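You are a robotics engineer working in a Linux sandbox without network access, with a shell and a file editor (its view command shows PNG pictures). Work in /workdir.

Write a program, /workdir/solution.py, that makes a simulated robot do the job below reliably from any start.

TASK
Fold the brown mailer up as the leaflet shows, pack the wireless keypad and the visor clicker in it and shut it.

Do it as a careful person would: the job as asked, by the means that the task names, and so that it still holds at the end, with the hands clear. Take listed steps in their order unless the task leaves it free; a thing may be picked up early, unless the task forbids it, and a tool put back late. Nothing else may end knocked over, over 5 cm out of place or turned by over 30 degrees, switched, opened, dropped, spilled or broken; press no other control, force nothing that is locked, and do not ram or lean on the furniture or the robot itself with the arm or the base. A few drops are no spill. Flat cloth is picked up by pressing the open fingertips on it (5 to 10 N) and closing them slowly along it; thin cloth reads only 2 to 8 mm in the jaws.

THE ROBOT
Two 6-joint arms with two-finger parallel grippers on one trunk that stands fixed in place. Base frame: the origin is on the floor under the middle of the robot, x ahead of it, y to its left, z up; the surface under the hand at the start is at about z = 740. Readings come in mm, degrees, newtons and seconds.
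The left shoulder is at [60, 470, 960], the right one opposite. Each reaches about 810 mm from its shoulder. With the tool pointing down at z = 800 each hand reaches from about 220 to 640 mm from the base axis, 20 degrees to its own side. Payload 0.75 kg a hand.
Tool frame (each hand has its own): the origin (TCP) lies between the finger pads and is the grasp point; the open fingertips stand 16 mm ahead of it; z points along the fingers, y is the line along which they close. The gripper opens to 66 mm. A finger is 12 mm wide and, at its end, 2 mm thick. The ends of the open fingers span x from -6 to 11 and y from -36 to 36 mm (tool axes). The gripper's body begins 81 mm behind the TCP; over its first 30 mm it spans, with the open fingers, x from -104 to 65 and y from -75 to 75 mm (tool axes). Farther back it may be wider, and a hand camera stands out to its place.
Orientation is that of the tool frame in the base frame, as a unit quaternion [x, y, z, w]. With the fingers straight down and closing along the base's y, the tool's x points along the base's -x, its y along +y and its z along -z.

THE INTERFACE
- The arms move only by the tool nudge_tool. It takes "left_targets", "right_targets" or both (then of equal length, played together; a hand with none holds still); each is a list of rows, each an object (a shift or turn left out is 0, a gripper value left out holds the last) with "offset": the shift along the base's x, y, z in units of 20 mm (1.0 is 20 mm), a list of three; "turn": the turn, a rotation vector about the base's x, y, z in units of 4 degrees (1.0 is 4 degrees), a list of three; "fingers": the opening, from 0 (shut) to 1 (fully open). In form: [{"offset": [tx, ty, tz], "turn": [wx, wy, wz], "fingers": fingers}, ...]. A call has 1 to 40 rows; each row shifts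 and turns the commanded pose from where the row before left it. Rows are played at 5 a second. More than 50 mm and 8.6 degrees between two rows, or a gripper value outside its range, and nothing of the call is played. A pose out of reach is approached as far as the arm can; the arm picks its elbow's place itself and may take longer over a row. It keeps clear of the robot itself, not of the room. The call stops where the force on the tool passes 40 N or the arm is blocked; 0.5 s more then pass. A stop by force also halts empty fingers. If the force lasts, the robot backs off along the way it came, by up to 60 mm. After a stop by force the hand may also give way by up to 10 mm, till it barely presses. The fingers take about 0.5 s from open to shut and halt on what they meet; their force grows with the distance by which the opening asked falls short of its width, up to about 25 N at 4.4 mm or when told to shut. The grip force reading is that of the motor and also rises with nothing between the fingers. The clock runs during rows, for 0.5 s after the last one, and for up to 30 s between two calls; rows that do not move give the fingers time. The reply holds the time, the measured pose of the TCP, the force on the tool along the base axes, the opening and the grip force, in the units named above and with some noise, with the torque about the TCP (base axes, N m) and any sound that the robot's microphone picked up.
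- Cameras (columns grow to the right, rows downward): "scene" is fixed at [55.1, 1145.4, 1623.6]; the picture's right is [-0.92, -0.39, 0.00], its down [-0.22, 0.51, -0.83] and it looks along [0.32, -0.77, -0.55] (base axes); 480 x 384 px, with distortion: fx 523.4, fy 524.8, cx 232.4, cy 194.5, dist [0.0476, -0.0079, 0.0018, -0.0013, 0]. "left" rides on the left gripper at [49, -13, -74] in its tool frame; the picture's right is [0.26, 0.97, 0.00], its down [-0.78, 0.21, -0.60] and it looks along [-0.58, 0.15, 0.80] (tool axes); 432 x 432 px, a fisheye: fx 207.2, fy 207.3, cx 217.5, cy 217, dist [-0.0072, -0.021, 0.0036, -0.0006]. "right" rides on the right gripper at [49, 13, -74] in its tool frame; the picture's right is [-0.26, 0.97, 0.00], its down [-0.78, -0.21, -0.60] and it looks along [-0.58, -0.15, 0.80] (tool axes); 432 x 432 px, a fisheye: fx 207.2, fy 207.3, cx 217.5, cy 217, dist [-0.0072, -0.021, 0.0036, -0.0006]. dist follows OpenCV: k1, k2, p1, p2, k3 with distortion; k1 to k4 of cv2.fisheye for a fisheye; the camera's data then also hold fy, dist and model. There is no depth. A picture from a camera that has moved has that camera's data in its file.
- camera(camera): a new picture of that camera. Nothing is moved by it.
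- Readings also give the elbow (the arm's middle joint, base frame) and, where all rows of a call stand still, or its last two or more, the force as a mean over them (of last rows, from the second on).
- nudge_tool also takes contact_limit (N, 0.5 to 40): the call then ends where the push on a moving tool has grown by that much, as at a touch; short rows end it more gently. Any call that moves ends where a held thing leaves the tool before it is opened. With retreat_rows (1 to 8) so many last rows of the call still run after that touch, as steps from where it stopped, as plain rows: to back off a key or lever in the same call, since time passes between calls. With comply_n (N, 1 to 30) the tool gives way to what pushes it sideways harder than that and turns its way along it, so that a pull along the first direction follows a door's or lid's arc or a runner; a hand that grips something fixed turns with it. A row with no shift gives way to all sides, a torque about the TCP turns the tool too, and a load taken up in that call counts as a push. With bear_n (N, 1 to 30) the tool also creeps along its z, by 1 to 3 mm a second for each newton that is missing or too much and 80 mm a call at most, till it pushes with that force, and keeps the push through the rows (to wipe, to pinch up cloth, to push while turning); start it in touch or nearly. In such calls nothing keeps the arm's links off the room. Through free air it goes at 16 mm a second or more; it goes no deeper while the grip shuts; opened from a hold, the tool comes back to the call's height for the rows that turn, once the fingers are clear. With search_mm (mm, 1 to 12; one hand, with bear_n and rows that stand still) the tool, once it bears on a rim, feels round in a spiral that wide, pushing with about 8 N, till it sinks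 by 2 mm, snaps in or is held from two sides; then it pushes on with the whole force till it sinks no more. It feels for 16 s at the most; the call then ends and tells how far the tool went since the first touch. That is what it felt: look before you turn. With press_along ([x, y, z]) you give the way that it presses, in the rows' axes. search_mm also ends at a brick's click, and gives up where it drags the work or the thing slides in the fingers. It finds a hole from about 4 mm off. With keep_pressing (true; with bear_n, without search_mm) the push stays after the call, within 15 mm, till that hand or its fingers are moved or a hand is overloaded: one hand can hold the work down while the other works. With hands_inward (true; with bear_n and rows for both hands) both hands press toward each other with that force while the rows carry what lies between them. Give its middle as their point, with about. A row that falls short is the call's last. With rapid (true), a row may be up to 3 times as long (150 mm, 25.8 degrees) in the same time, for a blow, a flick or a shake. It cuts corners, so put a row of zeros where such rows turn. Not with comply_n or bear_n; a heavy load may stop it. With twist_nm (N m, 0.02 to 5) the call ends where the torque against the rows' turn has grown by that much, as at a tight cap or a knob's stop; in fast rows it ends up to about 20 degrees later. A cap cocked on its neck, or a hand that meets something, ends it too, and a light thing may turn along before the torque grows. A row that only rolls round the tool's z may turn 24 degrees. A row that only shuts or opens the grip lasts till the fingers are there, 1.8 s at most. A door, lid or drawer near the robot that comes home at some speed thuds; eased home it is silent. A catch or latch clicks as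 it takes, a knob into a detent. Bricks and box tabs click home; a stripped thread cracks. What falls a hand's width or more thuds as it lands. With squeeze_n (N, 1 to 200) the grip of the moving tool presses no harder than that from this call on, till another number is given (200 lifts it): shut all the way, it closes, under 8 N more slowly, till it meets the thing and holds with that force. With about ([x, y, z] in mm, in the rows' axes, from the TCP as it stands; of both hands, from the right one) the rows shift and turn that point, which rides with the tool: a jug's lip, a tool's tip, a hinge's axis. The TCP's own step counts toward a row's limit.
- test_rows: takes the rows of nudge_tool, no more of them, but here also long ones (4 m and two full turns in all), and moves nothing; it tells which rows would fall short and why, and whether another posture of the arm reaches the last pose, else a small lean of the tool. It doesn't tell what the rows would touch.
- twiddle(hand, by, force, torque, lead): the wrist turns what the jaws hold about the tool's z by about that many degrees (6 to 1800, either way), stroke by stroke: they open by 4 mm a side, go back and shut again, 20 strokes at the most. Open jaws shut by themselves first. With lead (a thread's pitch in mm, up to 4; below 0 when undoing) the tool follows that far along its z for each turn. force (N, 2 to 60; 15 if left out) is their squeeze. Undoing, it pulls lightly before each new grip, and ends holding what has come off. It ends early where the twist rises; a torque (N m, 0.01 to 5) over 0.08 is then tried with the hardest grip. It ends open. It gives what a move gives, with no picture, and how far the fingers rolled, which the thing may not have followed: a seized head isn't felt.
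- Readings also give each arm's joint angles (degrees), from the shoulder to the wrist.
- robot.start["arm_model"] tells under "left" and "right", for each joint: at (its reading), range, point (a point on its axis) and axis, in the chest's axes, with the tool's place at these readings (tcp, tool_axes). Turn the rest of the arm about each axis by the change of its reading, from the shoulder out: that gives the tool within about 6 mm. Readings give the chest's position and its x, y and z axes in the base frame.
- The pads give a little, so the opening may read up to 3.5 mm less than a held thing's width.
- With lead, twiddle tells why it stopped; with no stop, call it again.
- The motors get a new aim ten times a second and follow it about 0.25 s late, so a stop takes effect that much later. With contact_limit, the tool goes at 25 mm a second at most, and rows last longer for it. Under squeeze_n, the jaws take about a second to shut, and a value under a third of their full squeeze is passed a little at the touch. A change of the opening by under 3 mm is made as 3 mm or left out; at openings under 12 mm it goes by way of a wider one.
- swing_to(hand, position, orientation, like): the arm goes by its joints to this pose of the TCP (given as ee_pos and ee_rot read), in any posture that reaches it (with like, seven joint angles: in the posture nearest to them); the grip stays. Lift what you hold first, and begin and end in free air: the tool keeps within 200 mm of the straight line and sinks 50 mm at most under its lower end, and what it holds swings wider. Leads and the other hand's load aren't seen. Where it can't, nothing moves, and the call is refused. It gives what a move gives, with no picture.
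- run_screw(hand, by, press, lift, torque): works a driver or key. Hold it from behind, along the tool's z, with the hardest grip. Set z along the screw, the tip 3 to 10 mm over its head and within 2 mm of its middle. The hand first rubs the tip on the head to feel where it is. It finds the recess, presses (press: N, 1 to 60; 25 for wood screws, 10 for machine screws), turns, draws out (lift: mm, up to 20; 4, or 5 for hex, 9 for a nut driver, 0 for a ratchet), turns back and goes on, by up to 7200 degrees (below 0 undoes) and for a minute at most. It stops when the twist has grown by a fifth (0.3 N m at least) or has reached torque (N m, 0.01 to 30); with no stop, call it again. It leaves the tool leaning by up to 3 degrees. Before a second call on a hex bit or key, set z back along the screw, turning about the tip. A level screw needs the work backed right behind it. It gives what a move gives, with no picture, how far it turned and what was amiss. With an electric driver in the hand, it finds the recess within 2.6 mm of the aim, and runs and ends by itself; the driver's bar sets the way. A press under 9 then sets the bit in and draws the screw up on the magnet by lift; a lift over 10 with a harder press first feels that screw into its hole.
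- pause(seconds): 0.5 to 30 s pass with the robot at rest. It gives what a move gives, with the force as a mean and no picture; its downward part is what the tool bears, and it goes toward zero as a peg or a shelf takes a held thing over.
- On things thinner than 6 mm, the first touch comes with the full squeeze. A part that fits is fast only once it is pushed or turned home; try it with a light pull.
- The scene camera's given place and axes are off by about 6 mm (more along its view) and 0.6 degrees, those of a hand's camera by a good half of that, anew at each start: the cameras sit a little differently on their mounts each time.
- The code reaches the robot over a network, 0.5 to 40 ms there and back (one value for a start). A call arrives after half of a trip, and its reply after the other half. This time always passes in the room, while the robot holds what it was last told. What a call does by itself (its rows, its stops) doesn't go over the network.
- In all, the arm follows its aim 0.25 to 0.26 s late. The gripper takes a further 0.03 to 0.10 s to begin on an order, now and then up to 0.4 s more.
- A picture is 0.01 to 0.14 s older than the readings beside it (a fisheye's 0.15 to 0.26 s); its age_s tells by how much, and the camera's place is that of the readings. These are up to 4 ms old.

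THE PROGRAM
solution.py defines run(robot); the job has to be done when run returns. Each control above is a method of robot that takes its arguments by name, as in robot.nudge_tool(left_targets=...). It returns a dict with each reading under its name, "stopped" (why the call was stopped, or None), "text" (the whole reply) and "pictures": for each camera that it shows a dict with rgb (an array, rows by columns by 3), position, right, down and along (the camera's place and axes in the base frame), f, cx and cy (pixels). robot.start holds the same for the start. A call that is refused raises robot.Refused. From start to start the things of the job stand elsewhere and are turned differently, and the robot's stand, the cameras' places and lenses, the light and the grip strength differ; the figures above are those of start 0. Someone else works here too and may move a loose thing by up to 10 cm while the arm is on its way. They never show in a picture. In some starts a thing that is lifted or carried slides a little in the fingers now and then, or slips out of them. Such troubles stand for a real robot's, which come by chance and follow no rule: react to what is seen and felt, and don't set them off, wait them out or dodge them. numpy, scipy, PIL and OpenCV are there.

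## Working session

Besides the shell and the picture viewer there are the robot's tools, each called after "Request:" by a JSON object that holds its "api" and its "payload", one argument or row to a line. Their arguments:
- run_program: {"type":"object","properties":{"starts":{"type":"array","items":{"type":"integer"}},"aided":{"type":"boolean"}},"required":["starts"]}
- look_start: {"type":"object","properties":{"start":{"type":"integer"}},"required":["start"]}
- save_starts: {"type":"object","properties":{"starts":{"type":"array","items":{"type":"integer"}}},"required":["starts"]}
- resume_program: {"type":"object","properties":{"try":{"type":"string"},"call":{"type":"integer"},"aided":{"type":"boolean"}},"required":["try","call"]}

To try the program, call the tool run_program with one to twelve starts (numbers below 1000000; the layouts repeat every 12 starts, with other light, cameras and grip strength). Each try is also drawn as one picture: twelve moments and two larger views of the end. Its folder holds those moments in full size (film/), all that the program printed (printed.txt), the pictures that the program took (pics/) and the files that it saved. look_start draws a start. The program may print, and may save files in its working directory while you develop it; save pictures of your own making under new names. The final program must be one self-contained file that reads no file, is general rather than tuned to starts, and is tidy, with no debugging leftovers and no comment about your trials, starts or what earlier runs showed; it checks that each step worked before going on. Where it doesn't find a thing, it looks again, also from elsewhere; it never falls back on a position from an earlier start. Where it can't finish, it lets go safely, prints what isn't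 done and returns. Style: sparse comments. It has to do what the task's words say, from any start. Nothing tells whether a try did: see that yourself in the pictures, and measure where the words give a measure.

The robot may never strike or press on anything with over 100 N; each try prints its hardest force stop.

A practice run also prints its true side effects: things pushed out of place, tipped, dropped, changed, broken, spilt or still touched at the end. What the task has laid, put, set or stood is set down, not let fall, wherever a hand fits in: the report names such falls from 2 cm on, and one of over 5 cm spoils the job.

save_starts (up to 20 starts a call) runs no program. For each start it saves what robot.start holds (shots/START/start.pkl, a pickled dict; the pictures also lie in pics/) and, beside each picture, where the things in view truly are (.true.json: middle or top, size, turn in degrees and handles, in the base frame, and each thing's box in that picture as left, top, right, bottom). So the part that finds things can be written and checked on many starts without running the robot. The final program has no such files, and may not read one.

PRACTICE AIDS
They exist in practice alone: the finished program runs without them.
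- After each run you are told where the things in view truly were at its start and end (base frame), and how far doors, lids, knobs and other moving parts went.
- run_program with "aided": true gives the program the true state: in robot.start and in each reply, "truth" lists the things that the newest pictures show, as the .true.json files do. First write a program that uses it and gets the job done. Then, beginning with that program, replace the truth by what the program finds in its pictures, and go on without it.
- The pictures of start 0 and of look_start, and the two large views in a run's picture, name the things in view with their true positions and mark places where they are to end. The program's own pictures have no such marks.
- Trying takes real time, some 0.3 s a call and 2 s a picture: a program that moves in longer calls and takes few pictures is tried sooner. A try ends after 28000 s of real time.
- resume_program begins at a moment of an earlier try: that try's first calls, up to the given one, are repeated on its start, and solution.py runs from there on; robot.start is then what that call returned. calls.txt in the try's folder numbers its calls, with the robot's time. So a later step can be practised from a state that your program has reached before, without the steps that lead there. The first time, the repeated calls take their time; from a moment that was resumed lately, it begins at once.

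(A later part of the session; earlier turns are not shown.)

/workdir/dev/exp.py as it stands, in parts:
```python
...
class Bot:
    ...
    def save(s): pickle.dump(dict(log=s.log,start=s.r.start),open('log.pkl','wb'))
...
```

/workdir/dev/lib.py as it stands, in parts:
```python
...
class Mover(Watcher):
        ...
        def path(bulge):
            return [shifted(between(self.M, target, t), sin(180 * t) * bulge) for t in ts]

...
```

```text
truly, at the start (base frame, mm): brown mailer middle [309.0, 34.0, 741.0], turned -94.0 degrees; wireless keypad middle [499.0, -308.0, 749.0], turned -143.0 degrees; brown mailer inside top [313.0, 33.0, 743.0], turned -94.0 degrees; visor clicker middle [303.0, 350.0, 748.0], turned 119.0 degrees; brown mailer left wall top middle [321.0, 186.0, 741.0], turned to 0.0 degrees (shut 90.0, open 0.0); brown mailer left inner wall middle [324.0, 219.0, 741.0], turned to 0.0 degrees (shut 90.0, open 0.0); brown mailer left back ear middle [403.0, 137.0, 741.0], turned to 0.0 degrees (shut 90.0, open 0.0); brown mailer left outer wall middle [319.0, 152.0, 741.0], turned to -0.0 degrees (shut 90.0, open 0.0); brown mailer left lid wing middle [490.0, 120.0, 741.0], turned to 0.0 degrees (shut 90.0, open 0.0); brown mailer left front ear middle [233.0, 150.0, 741.0], turned to -0.0 degrees (shut 90.0, open 0.0); brown mailer right outer wall middle [300.0, -85.0, 741.0], turned to -0.0 degrees (shut 90.0, open 0.0); brown mailer right wall top middle [298.0, -119.0, 741.0], turned to 0.0 degrees (shut 90.0, open 0.0); brown mailer right front ear middle [216.0, -69.0, 741.0], turned to -0.0 degrees (shut 90.0, open 0.0); brown mailer back wall middle [396.0, 27.0, 741.0], turned to -0.0 degrees (shut 90.0, open 0.0); brown mailer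 right inner wall middle [295.0, -152.0, 741.0], turned to 0.0 degrees (shut 90.0, open 0.0); brown mailer right back ear middle [386.0, -82.0, 741.0], turned to 0.0 degrees (shut 90.0, open 0.0)
truly, at the end (base frame, mm): brown mailer middle [293.0, -59.0, 742.0], turned -160.0 degrees; wireless keypad middle [508.0, -349.0, 749.0], turned 90.0 degrees; brown mailer inside top [295.0, -63.0, 743.0], turned -160.0 degrees; visor clicker middle [303.0, 350.0, 748.0], turned 119.0 degrees; brown mailer right inner wall middle [119.0, -123.0, 742.0], turned to -0.0 degrees (shut 90.0, open 0.0); brown mailer right wall top middle [150.0, -112.0, 742.0], turned to 0.8 degrees (shut 90.0, open 0.0); brown mailer right lid wing middle [241.0, -205.0, 840.0], turned to 0.8 degrees (shut 90.0, open 0.0); brown mailer right outer wall middle [182.0, -100.0, 741.0], turned to -0.1 degrees (shut 90.0, open 0.0); brown mailer right back ear middle [214.0, -163.0, 768.0], turned to 6.3 degrees (shut 90.0, open 0.0); brown mailer right front ear middle [161.0, -16.0, 742.0], turned to 0.1 degrees (shut 90.0, open 0.0); brown mailer left inner wall middle [468.0, 5.0, 742.0], turned to 0.0 degrees (shut 90.0, open 0.0); brown mailer left front ear middle [367.0, 59.0, 742.0], turned to 0.8 degrees (shut 90.0, open 0.0); brown mailer left wall top middle [437.0, -7.0, 742.0], turned to 0.1 degrees (shut 90.0, open 0.0); brown mailer left lid wing middle [428.0, -137.0, 840.0], turned to -0.0 degrees (shut 90.0, open 0.0); brown mailer left outer wall middle [405.0, -18.0, 742.0], turned to 0.3 degrees (shut 90.0, open 0.0); brown mailer left back ear middle [421.0, -90.0, 766.0], turned to -0.1 degrees (shut 90.0, open 0.0)
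truly, parts that move: brown mailer left wall top turns from 90 (shut) to 0 (open) degrees: 0 at the start, 0 to 0.1 on the way, 0.1 at the end; brown mailer left inner wall turns from 90 (shut) to 0 (open) degrees: 0 at the start, 0 to 0 on the way, 0 at the end; brown mailer left back ear turns from 90 (shut) to 0 (open) degrees: 0 at the start, -0.1 to 0 on the way, -0.1 at the end; brown mailer left outer wall turns from 90 (shut) to 0 (open) degrees: -0 at the start, -0 to 0.3 on the way, 0.3 at the end; brown mailer left lid wing turns from 90 (shut) to 0 (open) degrees: 0 at the start, 0 to 0 on the way, -0 at the end; brown mailer left front ear turns from 90 (shut) to 0 (open) degrees: -0 at the start, -0 to 0.8 on the way, 0.8 at the end; brown mailer right outer wall turns from 90 (shut) to 0 (open) degrees: -0 at the start, -0.3 to 0.4 on the way, -0.1 at the end; brown mailer right wall top turns from 90 (shut) to 0 (open) degrees: 0 at the start, 0 to 1.5 on the way, 0.8 at the end
Trying to raise the back wall: a hand is blocked
The mailer stays where it is: the hands cannot slide the mailer
Trying to raise the back wall: the left hand has no room
The mailer stays where it is: the hands cannot slide the mailer
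Trying to raise the back wall: the left hand has no room
The mailer stays where it is: the hands cannot slide the mailer
Trying to raise the back wall: the left hand has no room
The mailer stays where it is: the hands cannot slide the mailer
Trying to raise the back wall: the left hand has no room
The mailer stays where it is: the hands cannot slide the mailer
Trying to raise the back wall: the left hand has no room
Not done: raise the back wall; raise the front wall; turn the left ears in; turn the right ears in; roll the right side wall in; roll the left side wall in; bring the box near; pack the clicker; pack the keypad; fold the left wing; fold the tuck; fold the right wing; shut the lid

start 166: the program ran to its end; ended at 1898 s after 1190 calls; force stops 0; side effects: none; picture: runs/102_start166/film.png
truly, at the start (base frame, mm): brown mailer middle [442.0, -8.0, 741.0], turned -145.0 degrees; wireless keypad middle [355.0, -295.0, 749.0], turned -79.0 degrees; brown mailer inside top [444.0, -11.0, 743.0], turned -145.0 degrees; visor clicker middle [677.0, 215.0, 748.0], turned -93.0 degrees; brown mailer right inner wall middle [290.0, -116.0, 741.0], turned to 0.0 degrees (shut 90.0, open 0.0); brown mailer right wall top middle [317.0, -96.0, 741.0], turned to 0.0 degrees (shut 90.0, open 0.0); brown mailer right outer wall middle [345.0, -77.0, 741.0], turned to -0.0 degrees (shut 90.0, open 0.0); brown mailer right back ear middle [402.0, -141.0, 741.0], turned to 0.0 degrees (shut 90.0, open 0.0); brown mailer right front ear middle [303.0, -2.0, 741.0], turned to -0.0 degrees (shut 90.0, open 0.0); brown mailer right lid wing middle [461.0, -206.0, 741.0], turned to 0.0 degrees (shut 90.0, open 0.0); brown mailer back wall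 middle [492.0, -79.0, 741.0], turned to -0.0 degrees (shut 90.0, open 0.0); brown mailer lid middle [542.0, -148.0, 741.0], turned to -0.0 degrees (shut 90.0, open 0.0); brown mailer front wall middle [392.0, 63.0, 741.0], turned to 0.0 degrees (shut 90.0, open 0.0); brown mailer tuck flap middle [589.0, -215.0, 741.0], turned to -0.0 degrees (shut 90.0, open 0.0); brown mailer left back ear middle [581.0, -14.0, 741.0], turned to 0.0 degrees (shut 90.0, open 0.0); brown mailer left outer wall middle [539.0, 61.0, 741.0], turned to -0.0 degrees (shut 90.0, open 0.0)
truly, at the end (base frame, mm): brown mailer right wall top middle [396.0, -124.0, 802.0], turned to 94.4 degrees (shut 90.0, open 0.0); brown mailer left wall top middle [395.0, 46.0, 802.0], turned to 92.8 degrees (shut 90.0, open 0.0); brown mailer right outer wall middle [396.0, -127.0, 772.0], turned to 89.6 degrees (shut 90.0, open 0.0); brown mailer left outer wall middle [395.0, 50.0, 772.0], turned to 89.6 degrees (shut 90.0, open 0.0); brown mailer right lid wing middle [396.0, -116.0, 778.0], turned to 89.0 degrees (shut 90.0, open 0.0); brown mailer left lid wing middle [396.0, 38.0, 778.0], turned to 89.0 degrees (shut 90.0, open 0.0); brown mailer right inner wall middle [396.0, -120.0, 772.0], turned to 84.9 degrees (shut 90.0, open 0.0); brown mailer left inner wall middle [395.0, 42.0, 772.0], turned to 86.5 degrees (shut 90.0, open 0.0); brown mailer lid middle [396.0, -39.0, 800.0], turned to 91.3 degrees (shut 90.0, open 0.0); brown mailer front wall middle [338.0, -39.0, 772.0], turned to 89.3 degrees (shut 90.0, open 0.0); brown mailer back wall middle [451.0, -39.0, 772.0], turned to 91.1 degrees (shut 90.0, open 0.0)
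truly, parts that move: brown mailer right inner wall turns from 90 (shut) to 0 (open) degrees: 0 at the start, -0.1 to 99.7 on the way, 84.9 at the end; brown mailer right wall top turns from 90 (shut) to 0 (open) degrees: 0 at the start, 0 to 98.4 on the way, 94.4 at the end; brown mailer right outer wall turns from 90 (shut) to 0 (open) degrees: -0 at the start, -0.1 to 90.4 on the way, 89.6 at the end; brown mailer right back ear turns from 90 (shut) to 0 (open) degrees: 0 at the start, 0 to 143.6 on the way, 89.5 at the end; brown mailer right front ear turns from 90 (shut) to 0 (open) degrees: -0 at the start, -73 to 147.7 on the way, 89.5 at the end; brown mailer right lid wing turns from 90 (shut) to 0 (open) degrees: 0 at the start, -9.2 to 149.3 on the way, 89 at the end; brown mailer back wall turns from 90 (shut) to 0 (open) degrees: -0 at the start, -0 to 131.7 on the way, 91.1 at the end; brown mailer lid turns from 90 (shut) to 0 (open) degrees: -0 at the start, -3.8 to 91.4 on the way, 91.3 at the end
Trying to pack the keypad: the keypad has slipped out of the fingers
The keypad and the clicker are packed and the mailer is shut.

start 167: the program ran to its end; ended at 1797 s after 1015 calls; force stops 0; side effects: none; picture: runs/102_start167/film.png
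truly, at the start (base frame, mm): brown mailer middle [240.0, 119.0, 741.0], turned -88.0 degrees; wireless keypad middle [450.0, -162.0, 749.0], turned 43.0 degrees; brown mailer inside top [244.0, 119.0, 743.0], turned -88.0 degrees; visor clicker middle [347.0, 335.0, 748.0], turned 41.0 degrees; mailer leaflet middle [554.0, 415.0, 873.0], turned -90.0 degrees; brown mailer left lid wing middle [409.0, 225.0, 742.0], turned to 0.0 degrees (shut 90.0, open 0.0); brown mailer left back ear middle [321.0, 232.0, 742.0], turned to 0.0 degrees (shut 90.0, open 0.0); brown mailer right back ear middle [330.0, 13.0, 741.0], turned to 0.0 degrees (shut 90.0, open 0.0); brown mailer right outer wall middle [245.0, 0.0, 742.0], turned to 0.0 degrees (shut 90.0, open 0.0); brown mailer right wall top middle [246.0, -33.0, 742.0], turned to -0.0 degrees (shut 90.0, open 0.0); brown mailer right inner wall middle [247.0, -67.0, 742.0], turned to 0.0 degrees (shut 90.0, open 0.0); brown mailer left inner wall middle [233.0, 305.0, 742.0], turned to 0.0 degrees (shut 90.0, open 0.0); brown mailer left wall top middle [234.0, 272.0, 742.0], turned to -0.0 degrees (shut 90.0, open 0.0); brown mailer right lid wing middle [417.0, 27.0, 742.0], turned to 0.0 degrees (shut 90.0, open 0.0); brown mailer right front ear middle [159.0, 6.0, 742.0], turned to 0.0 degrees (shut 90.0, open 0.0); brown mailer back wall middle [327.0, 123.0, 741.0], turned to 0.0 degrees (shut 90.0, open 0.0)
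truly, at the end (base frame, mm): brown mailer right wall top middle [326.0, -127.0, 802.0], turned to 93.0 degrees (shut 90.0, open 0.0); brown mailer left wall top middle [320.0, 44.0, 802.0], turned to 93.6 degrees (shut 90.0, open 0.0); brown mailer right outer wall middle [326.0, -130.0, 772.0], turned to 89.6 degrees (shut 90.0, open 0.0); brown mailer right lid wing middle [327.0, -119.0, 778.0], turned to 89.0 degrees (shut 90.0, open 0.0); brown mailer left outer wall middle [320.0, 47.0, 772.0], turned to 89.6 degrees (shut 90.0, open 0.0); brown mailer right inner wall middle [326.0, -123.0, 772.0], turned to 86.3 degrees (shut 90.0, open 0.0); brown mailer left lid wing middle [321.0, 36.0, 778.0], turned to 89.0 degrees (shut 90.0, open 0.0); brown mailer left inner wall middle [320.0, 40.0, 772.0], turned to 85.7 degrees (shut 90.0, open 0.0); brown mailer lid middle [324.0, -41.0, 800.0], turned to 91.3 degrees (shut 90.0, open 0.0); brown mailer front wall middle [266.0, -43.0, 772.0], turned to 89.3 degrees (shut 90.0, open 0.0); mailer leaflet middle [554.0, 415.0, 873.0], turned -90.0 degrees
truly, parts that move: brown mailer left lid wing turns from 90 (shut) to 0 (open) degrees: 0 at the start, 0 to 149.1 on the way, 89 at the end; brown mailer left back ear turns from 90 (shut) to 0 (open) degrees: 0 at the start, -0.1 to 145.6 on the way, 89.5 at the end; brown mailer right back ear turns from 90 (shut) to 0 (open) degrees: 0 at the start, -0.2 to 143.2 on the way, 89.5 at the end; brown mailer right outer wall turns from 90 (shut) to 0 (open) degrees: 0 at the start, -0.4 to 90.4 on the way, 89.6 at the end; brown mailer right wall top turns from 90 (shut) to 0 (open) degrees: -0 at the start, -0 to 99.3 on the way, 93 at the end; brown mailer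 right inner wall turns from 90 (shut) to 0 (open) degrees: 0 at the start, 0 to 110.7 on the way, 86.3 at the end; brown mailer left inner wall turns from 90 (shut) to 0 (open) degrees: 0 at the start, -0.1 to 106.4 on the way, 85.7 at the end; brown mailer left wall top turns from 90 (shut) to 0 (open) degrees: -0 at the start, -0 to 99.3 on the way, 93.6 at the end
The keypad and the clicker are packed and the mailer is shut.
```

View /workdir/runs/102_start165/film.png

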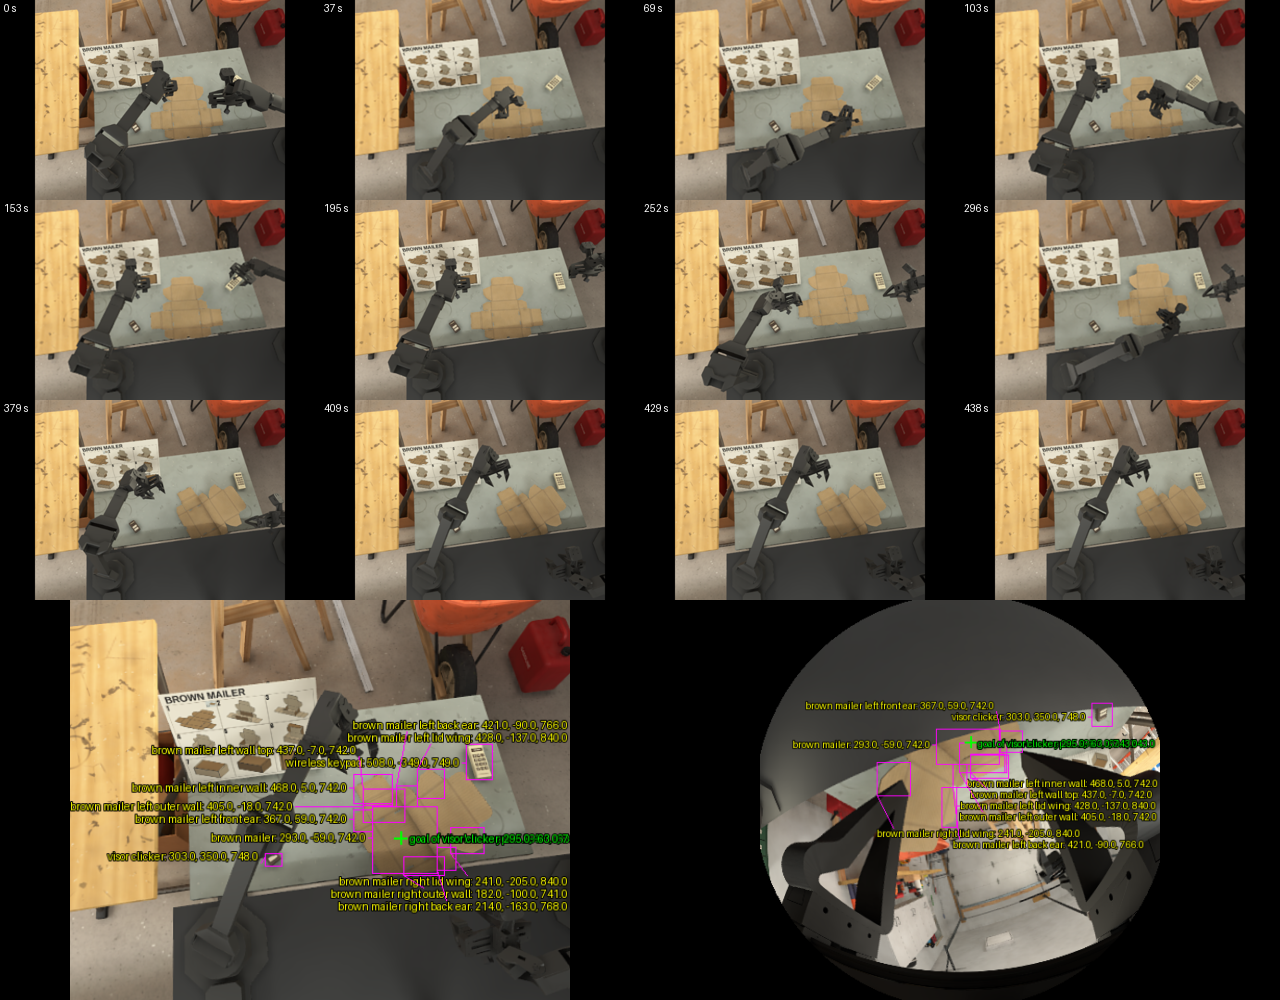

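View /workdir/runs/102_start166/film.png

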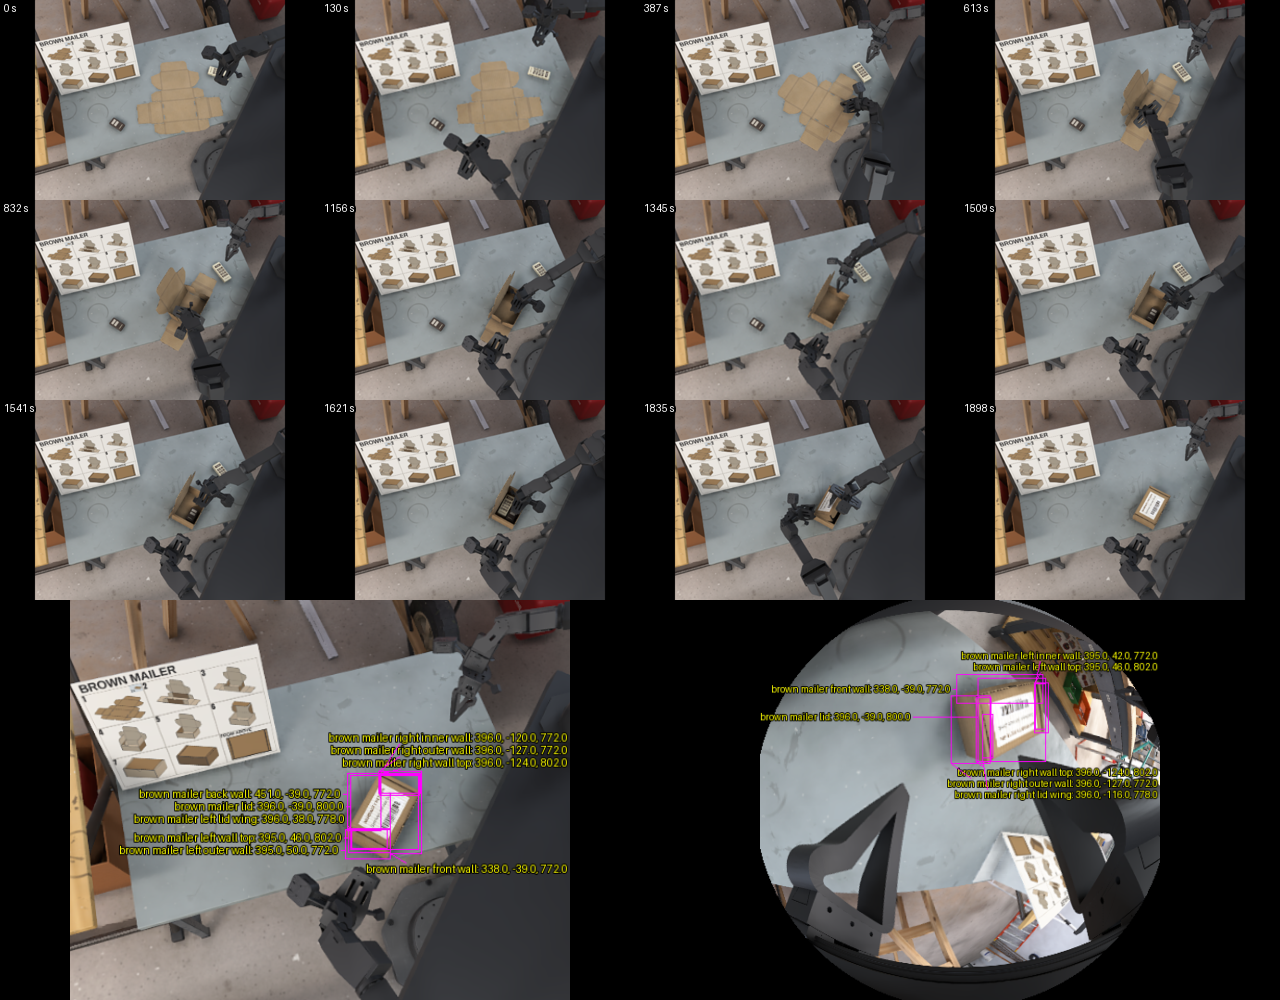

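```bash
cd /workdir && ls runs/102_start165 && cut -c1-220 runs/102_start165/calls.txt | sed -n 1,12p; grep -n -i "stop\|block" runs/102_start165/calls.txt | cut -c1-260; grep -n -i "stop\|block" runs/102_start159/calls.txt | cut -c1-260; cat dev/t55.py
```

```text
calls.txt
film
film.png
pics
printed.txt
solution.py
1 1.0 s swing_to
2 2.4 s swing_to
3 4.3 s nudge_tool
4 4.3 s camera
5 4.4 s camera
6 6.6 s nudge_tool
7 6.7 s camera
8 6.7 s camera
9 8.5 s nudge_tool
10 8.5 s camera
11 8.6 s camera
12 10.9 s nudge_tool
import sys,glob,os
from PIL import Image,ImageDraw
d='/workdir/runs/'+sys.argv[1];a,b=int(sys.argv[2]),int(sys.argv[3]);cams=sys.argv[4].split(',') if len(sys.argv)>4 else ['left','right','scene']
calls=[l.split() for l in open(d+'/calls.txt')];c=[(int(l[0]),l[1]) for l in calls if l[3]=='camera']
p=sorted((int(os.path.basename(f).split('_')[0]),f) for f in glob.glob(d+'/pics/*.png') if '/000_' not in f)
print(len(c),len(p))
sel=[(n,t,f) for (n,t),(_,f) in zip(c,p) if a<=n<=b and f.split('_')[-1][:-4] in cams]
S=380;W=4;im=Image.new('RGB',(S*W,S*((len(sel)+W-1)//W)))
for i,(n,t,f) in enumerate(sel):
    x=Image.open(f).convert('RGB').resize((S,S));ImageDraw.Draw(x).text((3,3),f'{n} {t}s {os.path.basename(f)}',fill='yellow');im.paste(x,(S*(i%W),S*(i//W)))
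im.save('/workdir/v/a.png');print(len(sel))
```

```bash
cd /workdir && ls runs/102_start165/film runs/102_start156/film; sed -n 150,272p runs/102_start165/calls.txt | awk '{printf "%s:%s:%s ", $1,$2,substr($4,1,3)}'; echo; python3 dev/t55.py 102_start165 140 260 left,right,scene
```

```text
runs/102_start156/film:
00_0s.png
01_125s.png
02_286s.png
03_555s.png
04_704s.png
05_879s.png
06_1033s.png
07_1221s.png
08_1337s.png
09_1450s.png
10_1614s.png
11_1750s.png

runs/102_start165/film:
00_0s.png
01_37s.png
02_69s.png
03_103s.png
04_153s.png
05_195s.png
06_252s.png
07_296s.png
08_379s.png
09_409s.png
10_429s.png
11_438s.png
150:252.0:cam 151:252.1:cam 152:252.1:cam 153:254.2:nud 154:258.3:nud 155:259.7:nud 156:260.6:nud 157:261.8:nud 158:262.5:nud 159:263.4:nud 160:264.2:nud 161:264.9:nud 162:265.7:nud 163:266.8:nud 164:266.9:cam 165:266.9:cam 166:266.9:cam 167:272.0:nud 168:273.6:nud 169:274.5:nud 170:275.5:nud 171:276.4:nud 172:277.3:nud 173:278.3:nud 174:279.0:nud 175:279.8:nud 176:280.5:nud 177:281.2:nud 178:282.0:nud 179:282.7:nud 180:283.5:nud 181:285.2:nud 182:288.4:nud 183:291.1:nud 184:296.3:nud 185:296.3:cam 186:296.3:cam 187:296.4:cam 188:300.1:nud 189:301.8:nud 190:302.8:nud 191:303.7:nud 192:304.5:nud 193:305.2:nud 194:305.9:nud 195:306.7:nud 196:307.4:nud 197:308.1:nud 198:308.9:nud 199:309.6:nud 200:314.0:nud 201:317.7:nud 202:320.9:nud 203:323.3:nud 204:324.4:nud 205:325.8:nud 206:327.8:nud 207:328.9:nud 208:330.2:nud 209:332.2:nud 210:332.3:cam 211:332.3:cam 212:332.4:cam 213:340.0:nud 214:340.8:swi 215:342.5:nud 216:366.2:nud 217:367.1:nud 218:367.9:swi 219:370.3:nud 220:374.4:nud 221:374.4:cam 222:378.5:nud 223:378.6:cam 224:378.6:cam 225:378.7:cam 226:385.8:nud 227:389.9:nud 228:390.4:cam 229:390.5:cam 230:390.5:cam 231:394.9:nud 232:394.9:cam 233:398.8:nud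 234:398.8:cam 235:398.9:cam 236:398.9:cam 237:400.1:cam 238:400.1:cam 239:400.2:cam 240:404.6:nud 241:404.6:cam 242:408.5:nud 243:408.5:cam 244:408.6:cam 245:408.6:cam 246:409.8:cam 247:409.9:cam 248:409.9:cam 249:414.3:nud 250:414.3:cam 251:418.2:nud 252:418.3:cam 253:418.3:cam 254:418.4:cam 255:419.5:cam 256:419.5:cam 257:419.6:cam 258:424.1:nud 259:424.1:cam 260:428.0:nud 261:428.0:cam 262:428.1:cam 263:428.1:cam 264:429.2:cam 265:429.2:cam 266:429.2:cam 267:433.7:nud 268:433.7:cam 269:437.6:nud 270:437.6:cam 271:437.7:cam 272:437.7:cam 
93 93
46
```

```bash
cd /workdir && grep -n "def back_wall" -B75 -A45 src/l_fold.py | sed -n 1,150p; cat src/z_run.py
```

```text
1-
2-
3-# ------------------------------------------------------ folding the walls
4-
5-CREEP = 8  # seconds for which a crease is held so that it keeps more of its bend
6-STROKES = ((0, 10), (-6, 10), (12, 15), (4, 200), (-13, 15), (4, 200), (-3, 200))  # degrees of the back wall, squeeze
7-
8-
9-class Builder(Mover):
10-    """Steps two to five of the leaflet."""
11-
12-    def __init__(self, hands):
13-        super().__init__(hands)
14-        self.bending, self.done, self.strokes = (), set(), Counter()
15-        self.clicks = {}  # how many had been heard before each side wall was rolled
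16-
17-    def wait(self, seconds):
18-        self.hands.wait(seconds)
19-
20-    def stays(self, name, good, least):
21-        """Whether a crease keeps enough of its bend; less will do once it has had three strokes."""
22-        return self.angle(name) >= (good if self.strokes[self.named(name)] < 3 else least)
23-
24-    def begin(self, hand, *creases):
25-        """Notes which creases a hand is about to bend, and brings the mailer back if it has drifted."""
26-        self.employ(hand)
27-        self.bending = [self.named(name) for name in creases]
28-        for _ in range(2):
29-            if self.astray(self.spot) and self.angle("lid") < 13:
30-                self.park(*HANDS)
31-                try:
32-                    self.move_to(self.spot)
33-                except Trouble as trouble:
34-                    print("The mailer stays where it is:", trouble)
35-                    break
36-        self.employ(hand)
37-
38-    def move_to(self, target):
39-        """Slides the mailer, by a finished side wall if it has one."""
40-        H = self.hands
41-        if not self.locked:
42-            self.slide([between(self.M, target, t) for t in np.linspace(0, 1, 17)])
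43-            return self.see()
44-
45-        def grip(tilt, slant):
46-            return tip_at(np.array([85.0, -12, 44]), rot(1, tilt) @ rot(0, slant) @ lean(0, 180, -90))
47-
48-        hand = min(self.locked, key=lambda h: SIDE[h] * self.M[1, 3])
49-        self.employ(hand)
50-        T = grip(*self.choose(hand, stances((0,), (12, 20, 28)), lambda *s: [(grip(*s), {})], 40.0))
51-        self.reach(hand, shifted(T, 30 * UP), 15 * UP, 40.0)
52-        self.go(hand, [T])
53-        if 6 < H.grip(hand, 0.0) < 16:
54-            H.joint_path(hand, [target @ inv(self.M) @ self.placed(T)])
55-            self.M = target
56-            self.go(hand, [shifted(T, 2 * UP), T])
57-            H.settle(hand, 1.5, 2)
58-        H.grip(hand, 40.0)
59-        self.go(hand, [shifted(T, 55 * UP)])
60-        self.see()
61-
62-    def lift(self, stroke, creases, high):
63-        """Hooks a flap up till it stays off the table. Returns whether it does."""
64-        for lowest in (-4, 1, -0.5, 2):  # a finger that has sunk beside the table may catch on its edge
65-            self.hook(*stroke, lowest)
66-            self.see(*creases)
67-            if high():
68-                return True
69-            if self.astray(self.spot, 14, 4.5):
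70-                raise Trouble("the mailer has slipped")
71-        return False
72-
73:    def back_wall(self):
74-        H, hand, creases = self.hands, "right", ("back", "right back ear")
75-        self.begin(hand, *creases)
76-        if not self.stays("back", 70, 60):
77-            self.hold(55, -30, 43, 89, 38)
78-            self.see()
79-            if self.angle("back") < 5.5 and not self.lift(BACK_HOOK, creases, lambda: self.angle("back") > 5.5):
80-                raise Trouble("the back wall does not lift")
81-            self.strokes["back"] += 1
82-            first = max(self.angle("back") - 20, 0)
83-            T, z = fork_pose(first, 66, 146, 44), 0.0
84-            self.reach(hand, shifted(T, 0 if first else 9 * UP), (25, 0, 0) if first else 40 * UP, 66.0)
85-            if not first:
86-                H.touch(hand)
87-                z = max(self.fingertip(hand, -UP)[2], -3) + 1.5
88-            self.go(hand, [shifted(T, (z + 1) * UP)] + [shifted(fork_pose(first, 66, x, 44), z * UP) for x in (140, 72)], 5)
89-            for low, high, opening in ((first + 10, 70, 66), (70, 112, 9), (112, 130, 30)):
90-                H[hand].opening, angles = opening, np.linspace(low, high, 7)
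91-                self.go(hand, [fork_pose(a, opening) for a in angles], 8, [arc_point(0, (0, 1, 0), a + 90, a / 18) for a in angles])
92-            self.wait(CREEP)
93-            T = fork_pose(75, 30)
94-            self.go(hand, [fork_pose(a, 30) for a in (115, 100, 85)] + [T, shifted(T, (0, 12, 0)), shifted(T, (80, 15, 35))])
95-            self.angles["back"] = 73.0
96-            self.see(*creases)
97-            self.let_go(self.holder)
98-        if not self.stays("back", 70, 60):
99-            raise Trouble("the back wall does not stay up")
100-
101-    def front_wall(self):
102-        hand, crease, way, stance = "right", (60, -HALF_Y, 0), (0, -1, 0), (-11, -90)
103-        creases = "front", "left front ear", "right front ear"
104-        self.begin(hand, *creases)
105-        if self.angle("front") < 14:
106-            self.hold(-50, -8, 43, -9, 228)
107-            self.see()
108-            if not self.lift(FRONT_HOOK, ["front"], lambda: self.angle("front") > 14):
109-                raise Trouble("the front wall does not lift")
110-            self.let_go(self.holder)
111-
112-        def opening(angle):
113-            return float(np.interp(angle, (100, 130), (66, 30)))
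114-
115-        def shove(angle):
116-            return shove_pose(crease, way, stance, angle, WALL, min(16, angle / 2.5), 14, opening(angle))
117-
118-        if not self.stays("front", 88, 76):


# ----------------------------------------------------------- the whole job

FAILED_FITS = ValueError, IndexError, QhullError  # raised where the pictures hold too little to fit a model to


class Job(Shutter):
    """The steps in their order, each tried again if it fails."""

    def steps(self):
        return [("find the things", self.survey),
                ("bring the mailer within reach", self.make_room),
                ("raise the back wall", self.back_wall),
                ("raise the front wall", self.front_wall),
                ("turn the left ears in", self.ears, "left"),
                ("turn the right ears in", self.ears, "right"),
                ("roll the right side wall in", self.side_wall, "right"),
                ("roll the left side wall in", self.side_wall, "left"),
                ("bring the box near", self.bring_near),
                ("pack the clicker", self.pack, "clicker"),
                ("pack the keypad", self.pack, "keypad"),
                ("fold the left wing", self.wing, "left"),
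                ("fold the tuck", self.tuck),
                ("fold the right wing", self.wing, "right"),
                ("shut the lid", self.shut)]

    def back_off(self, hand):
        """Lets go of the card and draws a hand back the roomiest way."""
        H, arm = self.hands, self.hands[hand]
        H.press(hand, 0)
        pinching = not arm.load and arm.opening < arm.width - 1
        H.grip(hand, min(arm.width + 25, 66) if pinching else arm.opening, squeeze_n=200)
        room, card, T, length = self.room(hand), card_points(self.frames()), arm.target, 70 if pinching else 50

        def gap(way):
            path = [arm.solve(shifted(T, share * length * way)) for share in (0.25, 0.5, 0.75, 1)]
            if any(q is None for q in path):
                return -np.inf
            return sum(min(room(parts), gap_to(parts, card)) for parts in (arm_parts(arm, q) for q in path))

        mixes = ((0, 1, 0), (1, 1, 0), (1, 0, 0), (1, 1, 1), (0.3, 0, 1))[:2 if pinching else None]
        way = max((unit(a * UP - b * T[:3, 2] + c * SIDE[hand] * self.M[:3, 0]) for a, b, c in mixes), key=gap)
        if gap(way) > -np.inf:
            H.move(hand, shifted(T, length * way), 8)

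    def recover(self):
        """Frees the hands, whatever they were doing, and looks at the mailer anew."""
        H = self.hands
        if self.table is None:
            return
        for hand in sorted(HANDS, key=lambda h: h != self.worker):
            if H[hand].target[2, 3] < TABLE + 200 or gap_to(arm_parts(H[hand], H[hand].goal), card_points(self.frames())) < 15:
                self.back_off(hand)
        creases = [self.named(name) for name in self.bending]
        if self.spot is not None:
            try:
                self.see(*creases, unsure=True, parked=False)
            except Trouble as trouble:
                print("Looking again:", trouble)
        for hand in HANDS:
            if H[hand].load:
                self.put_down(hand)
        self.park(*HANDS)
        if self.spot is not None:
            self.see(*creases, closely=True, unsure=True)

    def attempt(self, what, step, *args):
        """Returns whether a step could be done."""
        for tries in range(6):
            try:
                if tries:
                    self.recover()
                step(*args)
                return True
            except (Trouble, self.hands.robot.Refused, *FAILED_FITS) as trouble:
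                print(f"Trying to {what}: {trouble}")
                self.failed(trouble)  # DEV
        return False

    def work(self):
        steps = self.steps()
        while steps and self.attempt(*steps[0]):
            del steps[0]
        if steps:
            self.attempt("let go", self.recover)
            print("Not done:", "; ".join(what for what, *_ in steps))
        else:
            print("The keypad and the clicker are packed and the mailer is shut.")


def run(robot):
    Job(Hands(robot)).work()
```

```bash
cd /workdir && python3 dev/t55.py 102_start165 164 226 left,right,scene && python3 - <<'E'
from PIL import Image,ImageDraw
import glob,os
st=[156,157,158,159,160,161,162,163,164,167]
S=(320,256);im=Image.new('RGB',(S[0]*6,S[1]*5))
for i,s in enumerate(st):
    f=sorted(glob.glob(f'/workdir/runs/102_start{s}/film/*.png'))[-3:]
    for j,g in enumerate(f):
        x=Image.open(g).convert('RGB').resize(S);ImageDraw.Draw(x).text((3,3),f'{s} {os.path.basename(g)}',fill='yellow')
        im.paste(x,(S[0]*((i%2)*3+j),S[1]*(i//2)))
im.save('/workdir/v/b.png')
E
```

```text
93 93
13
```

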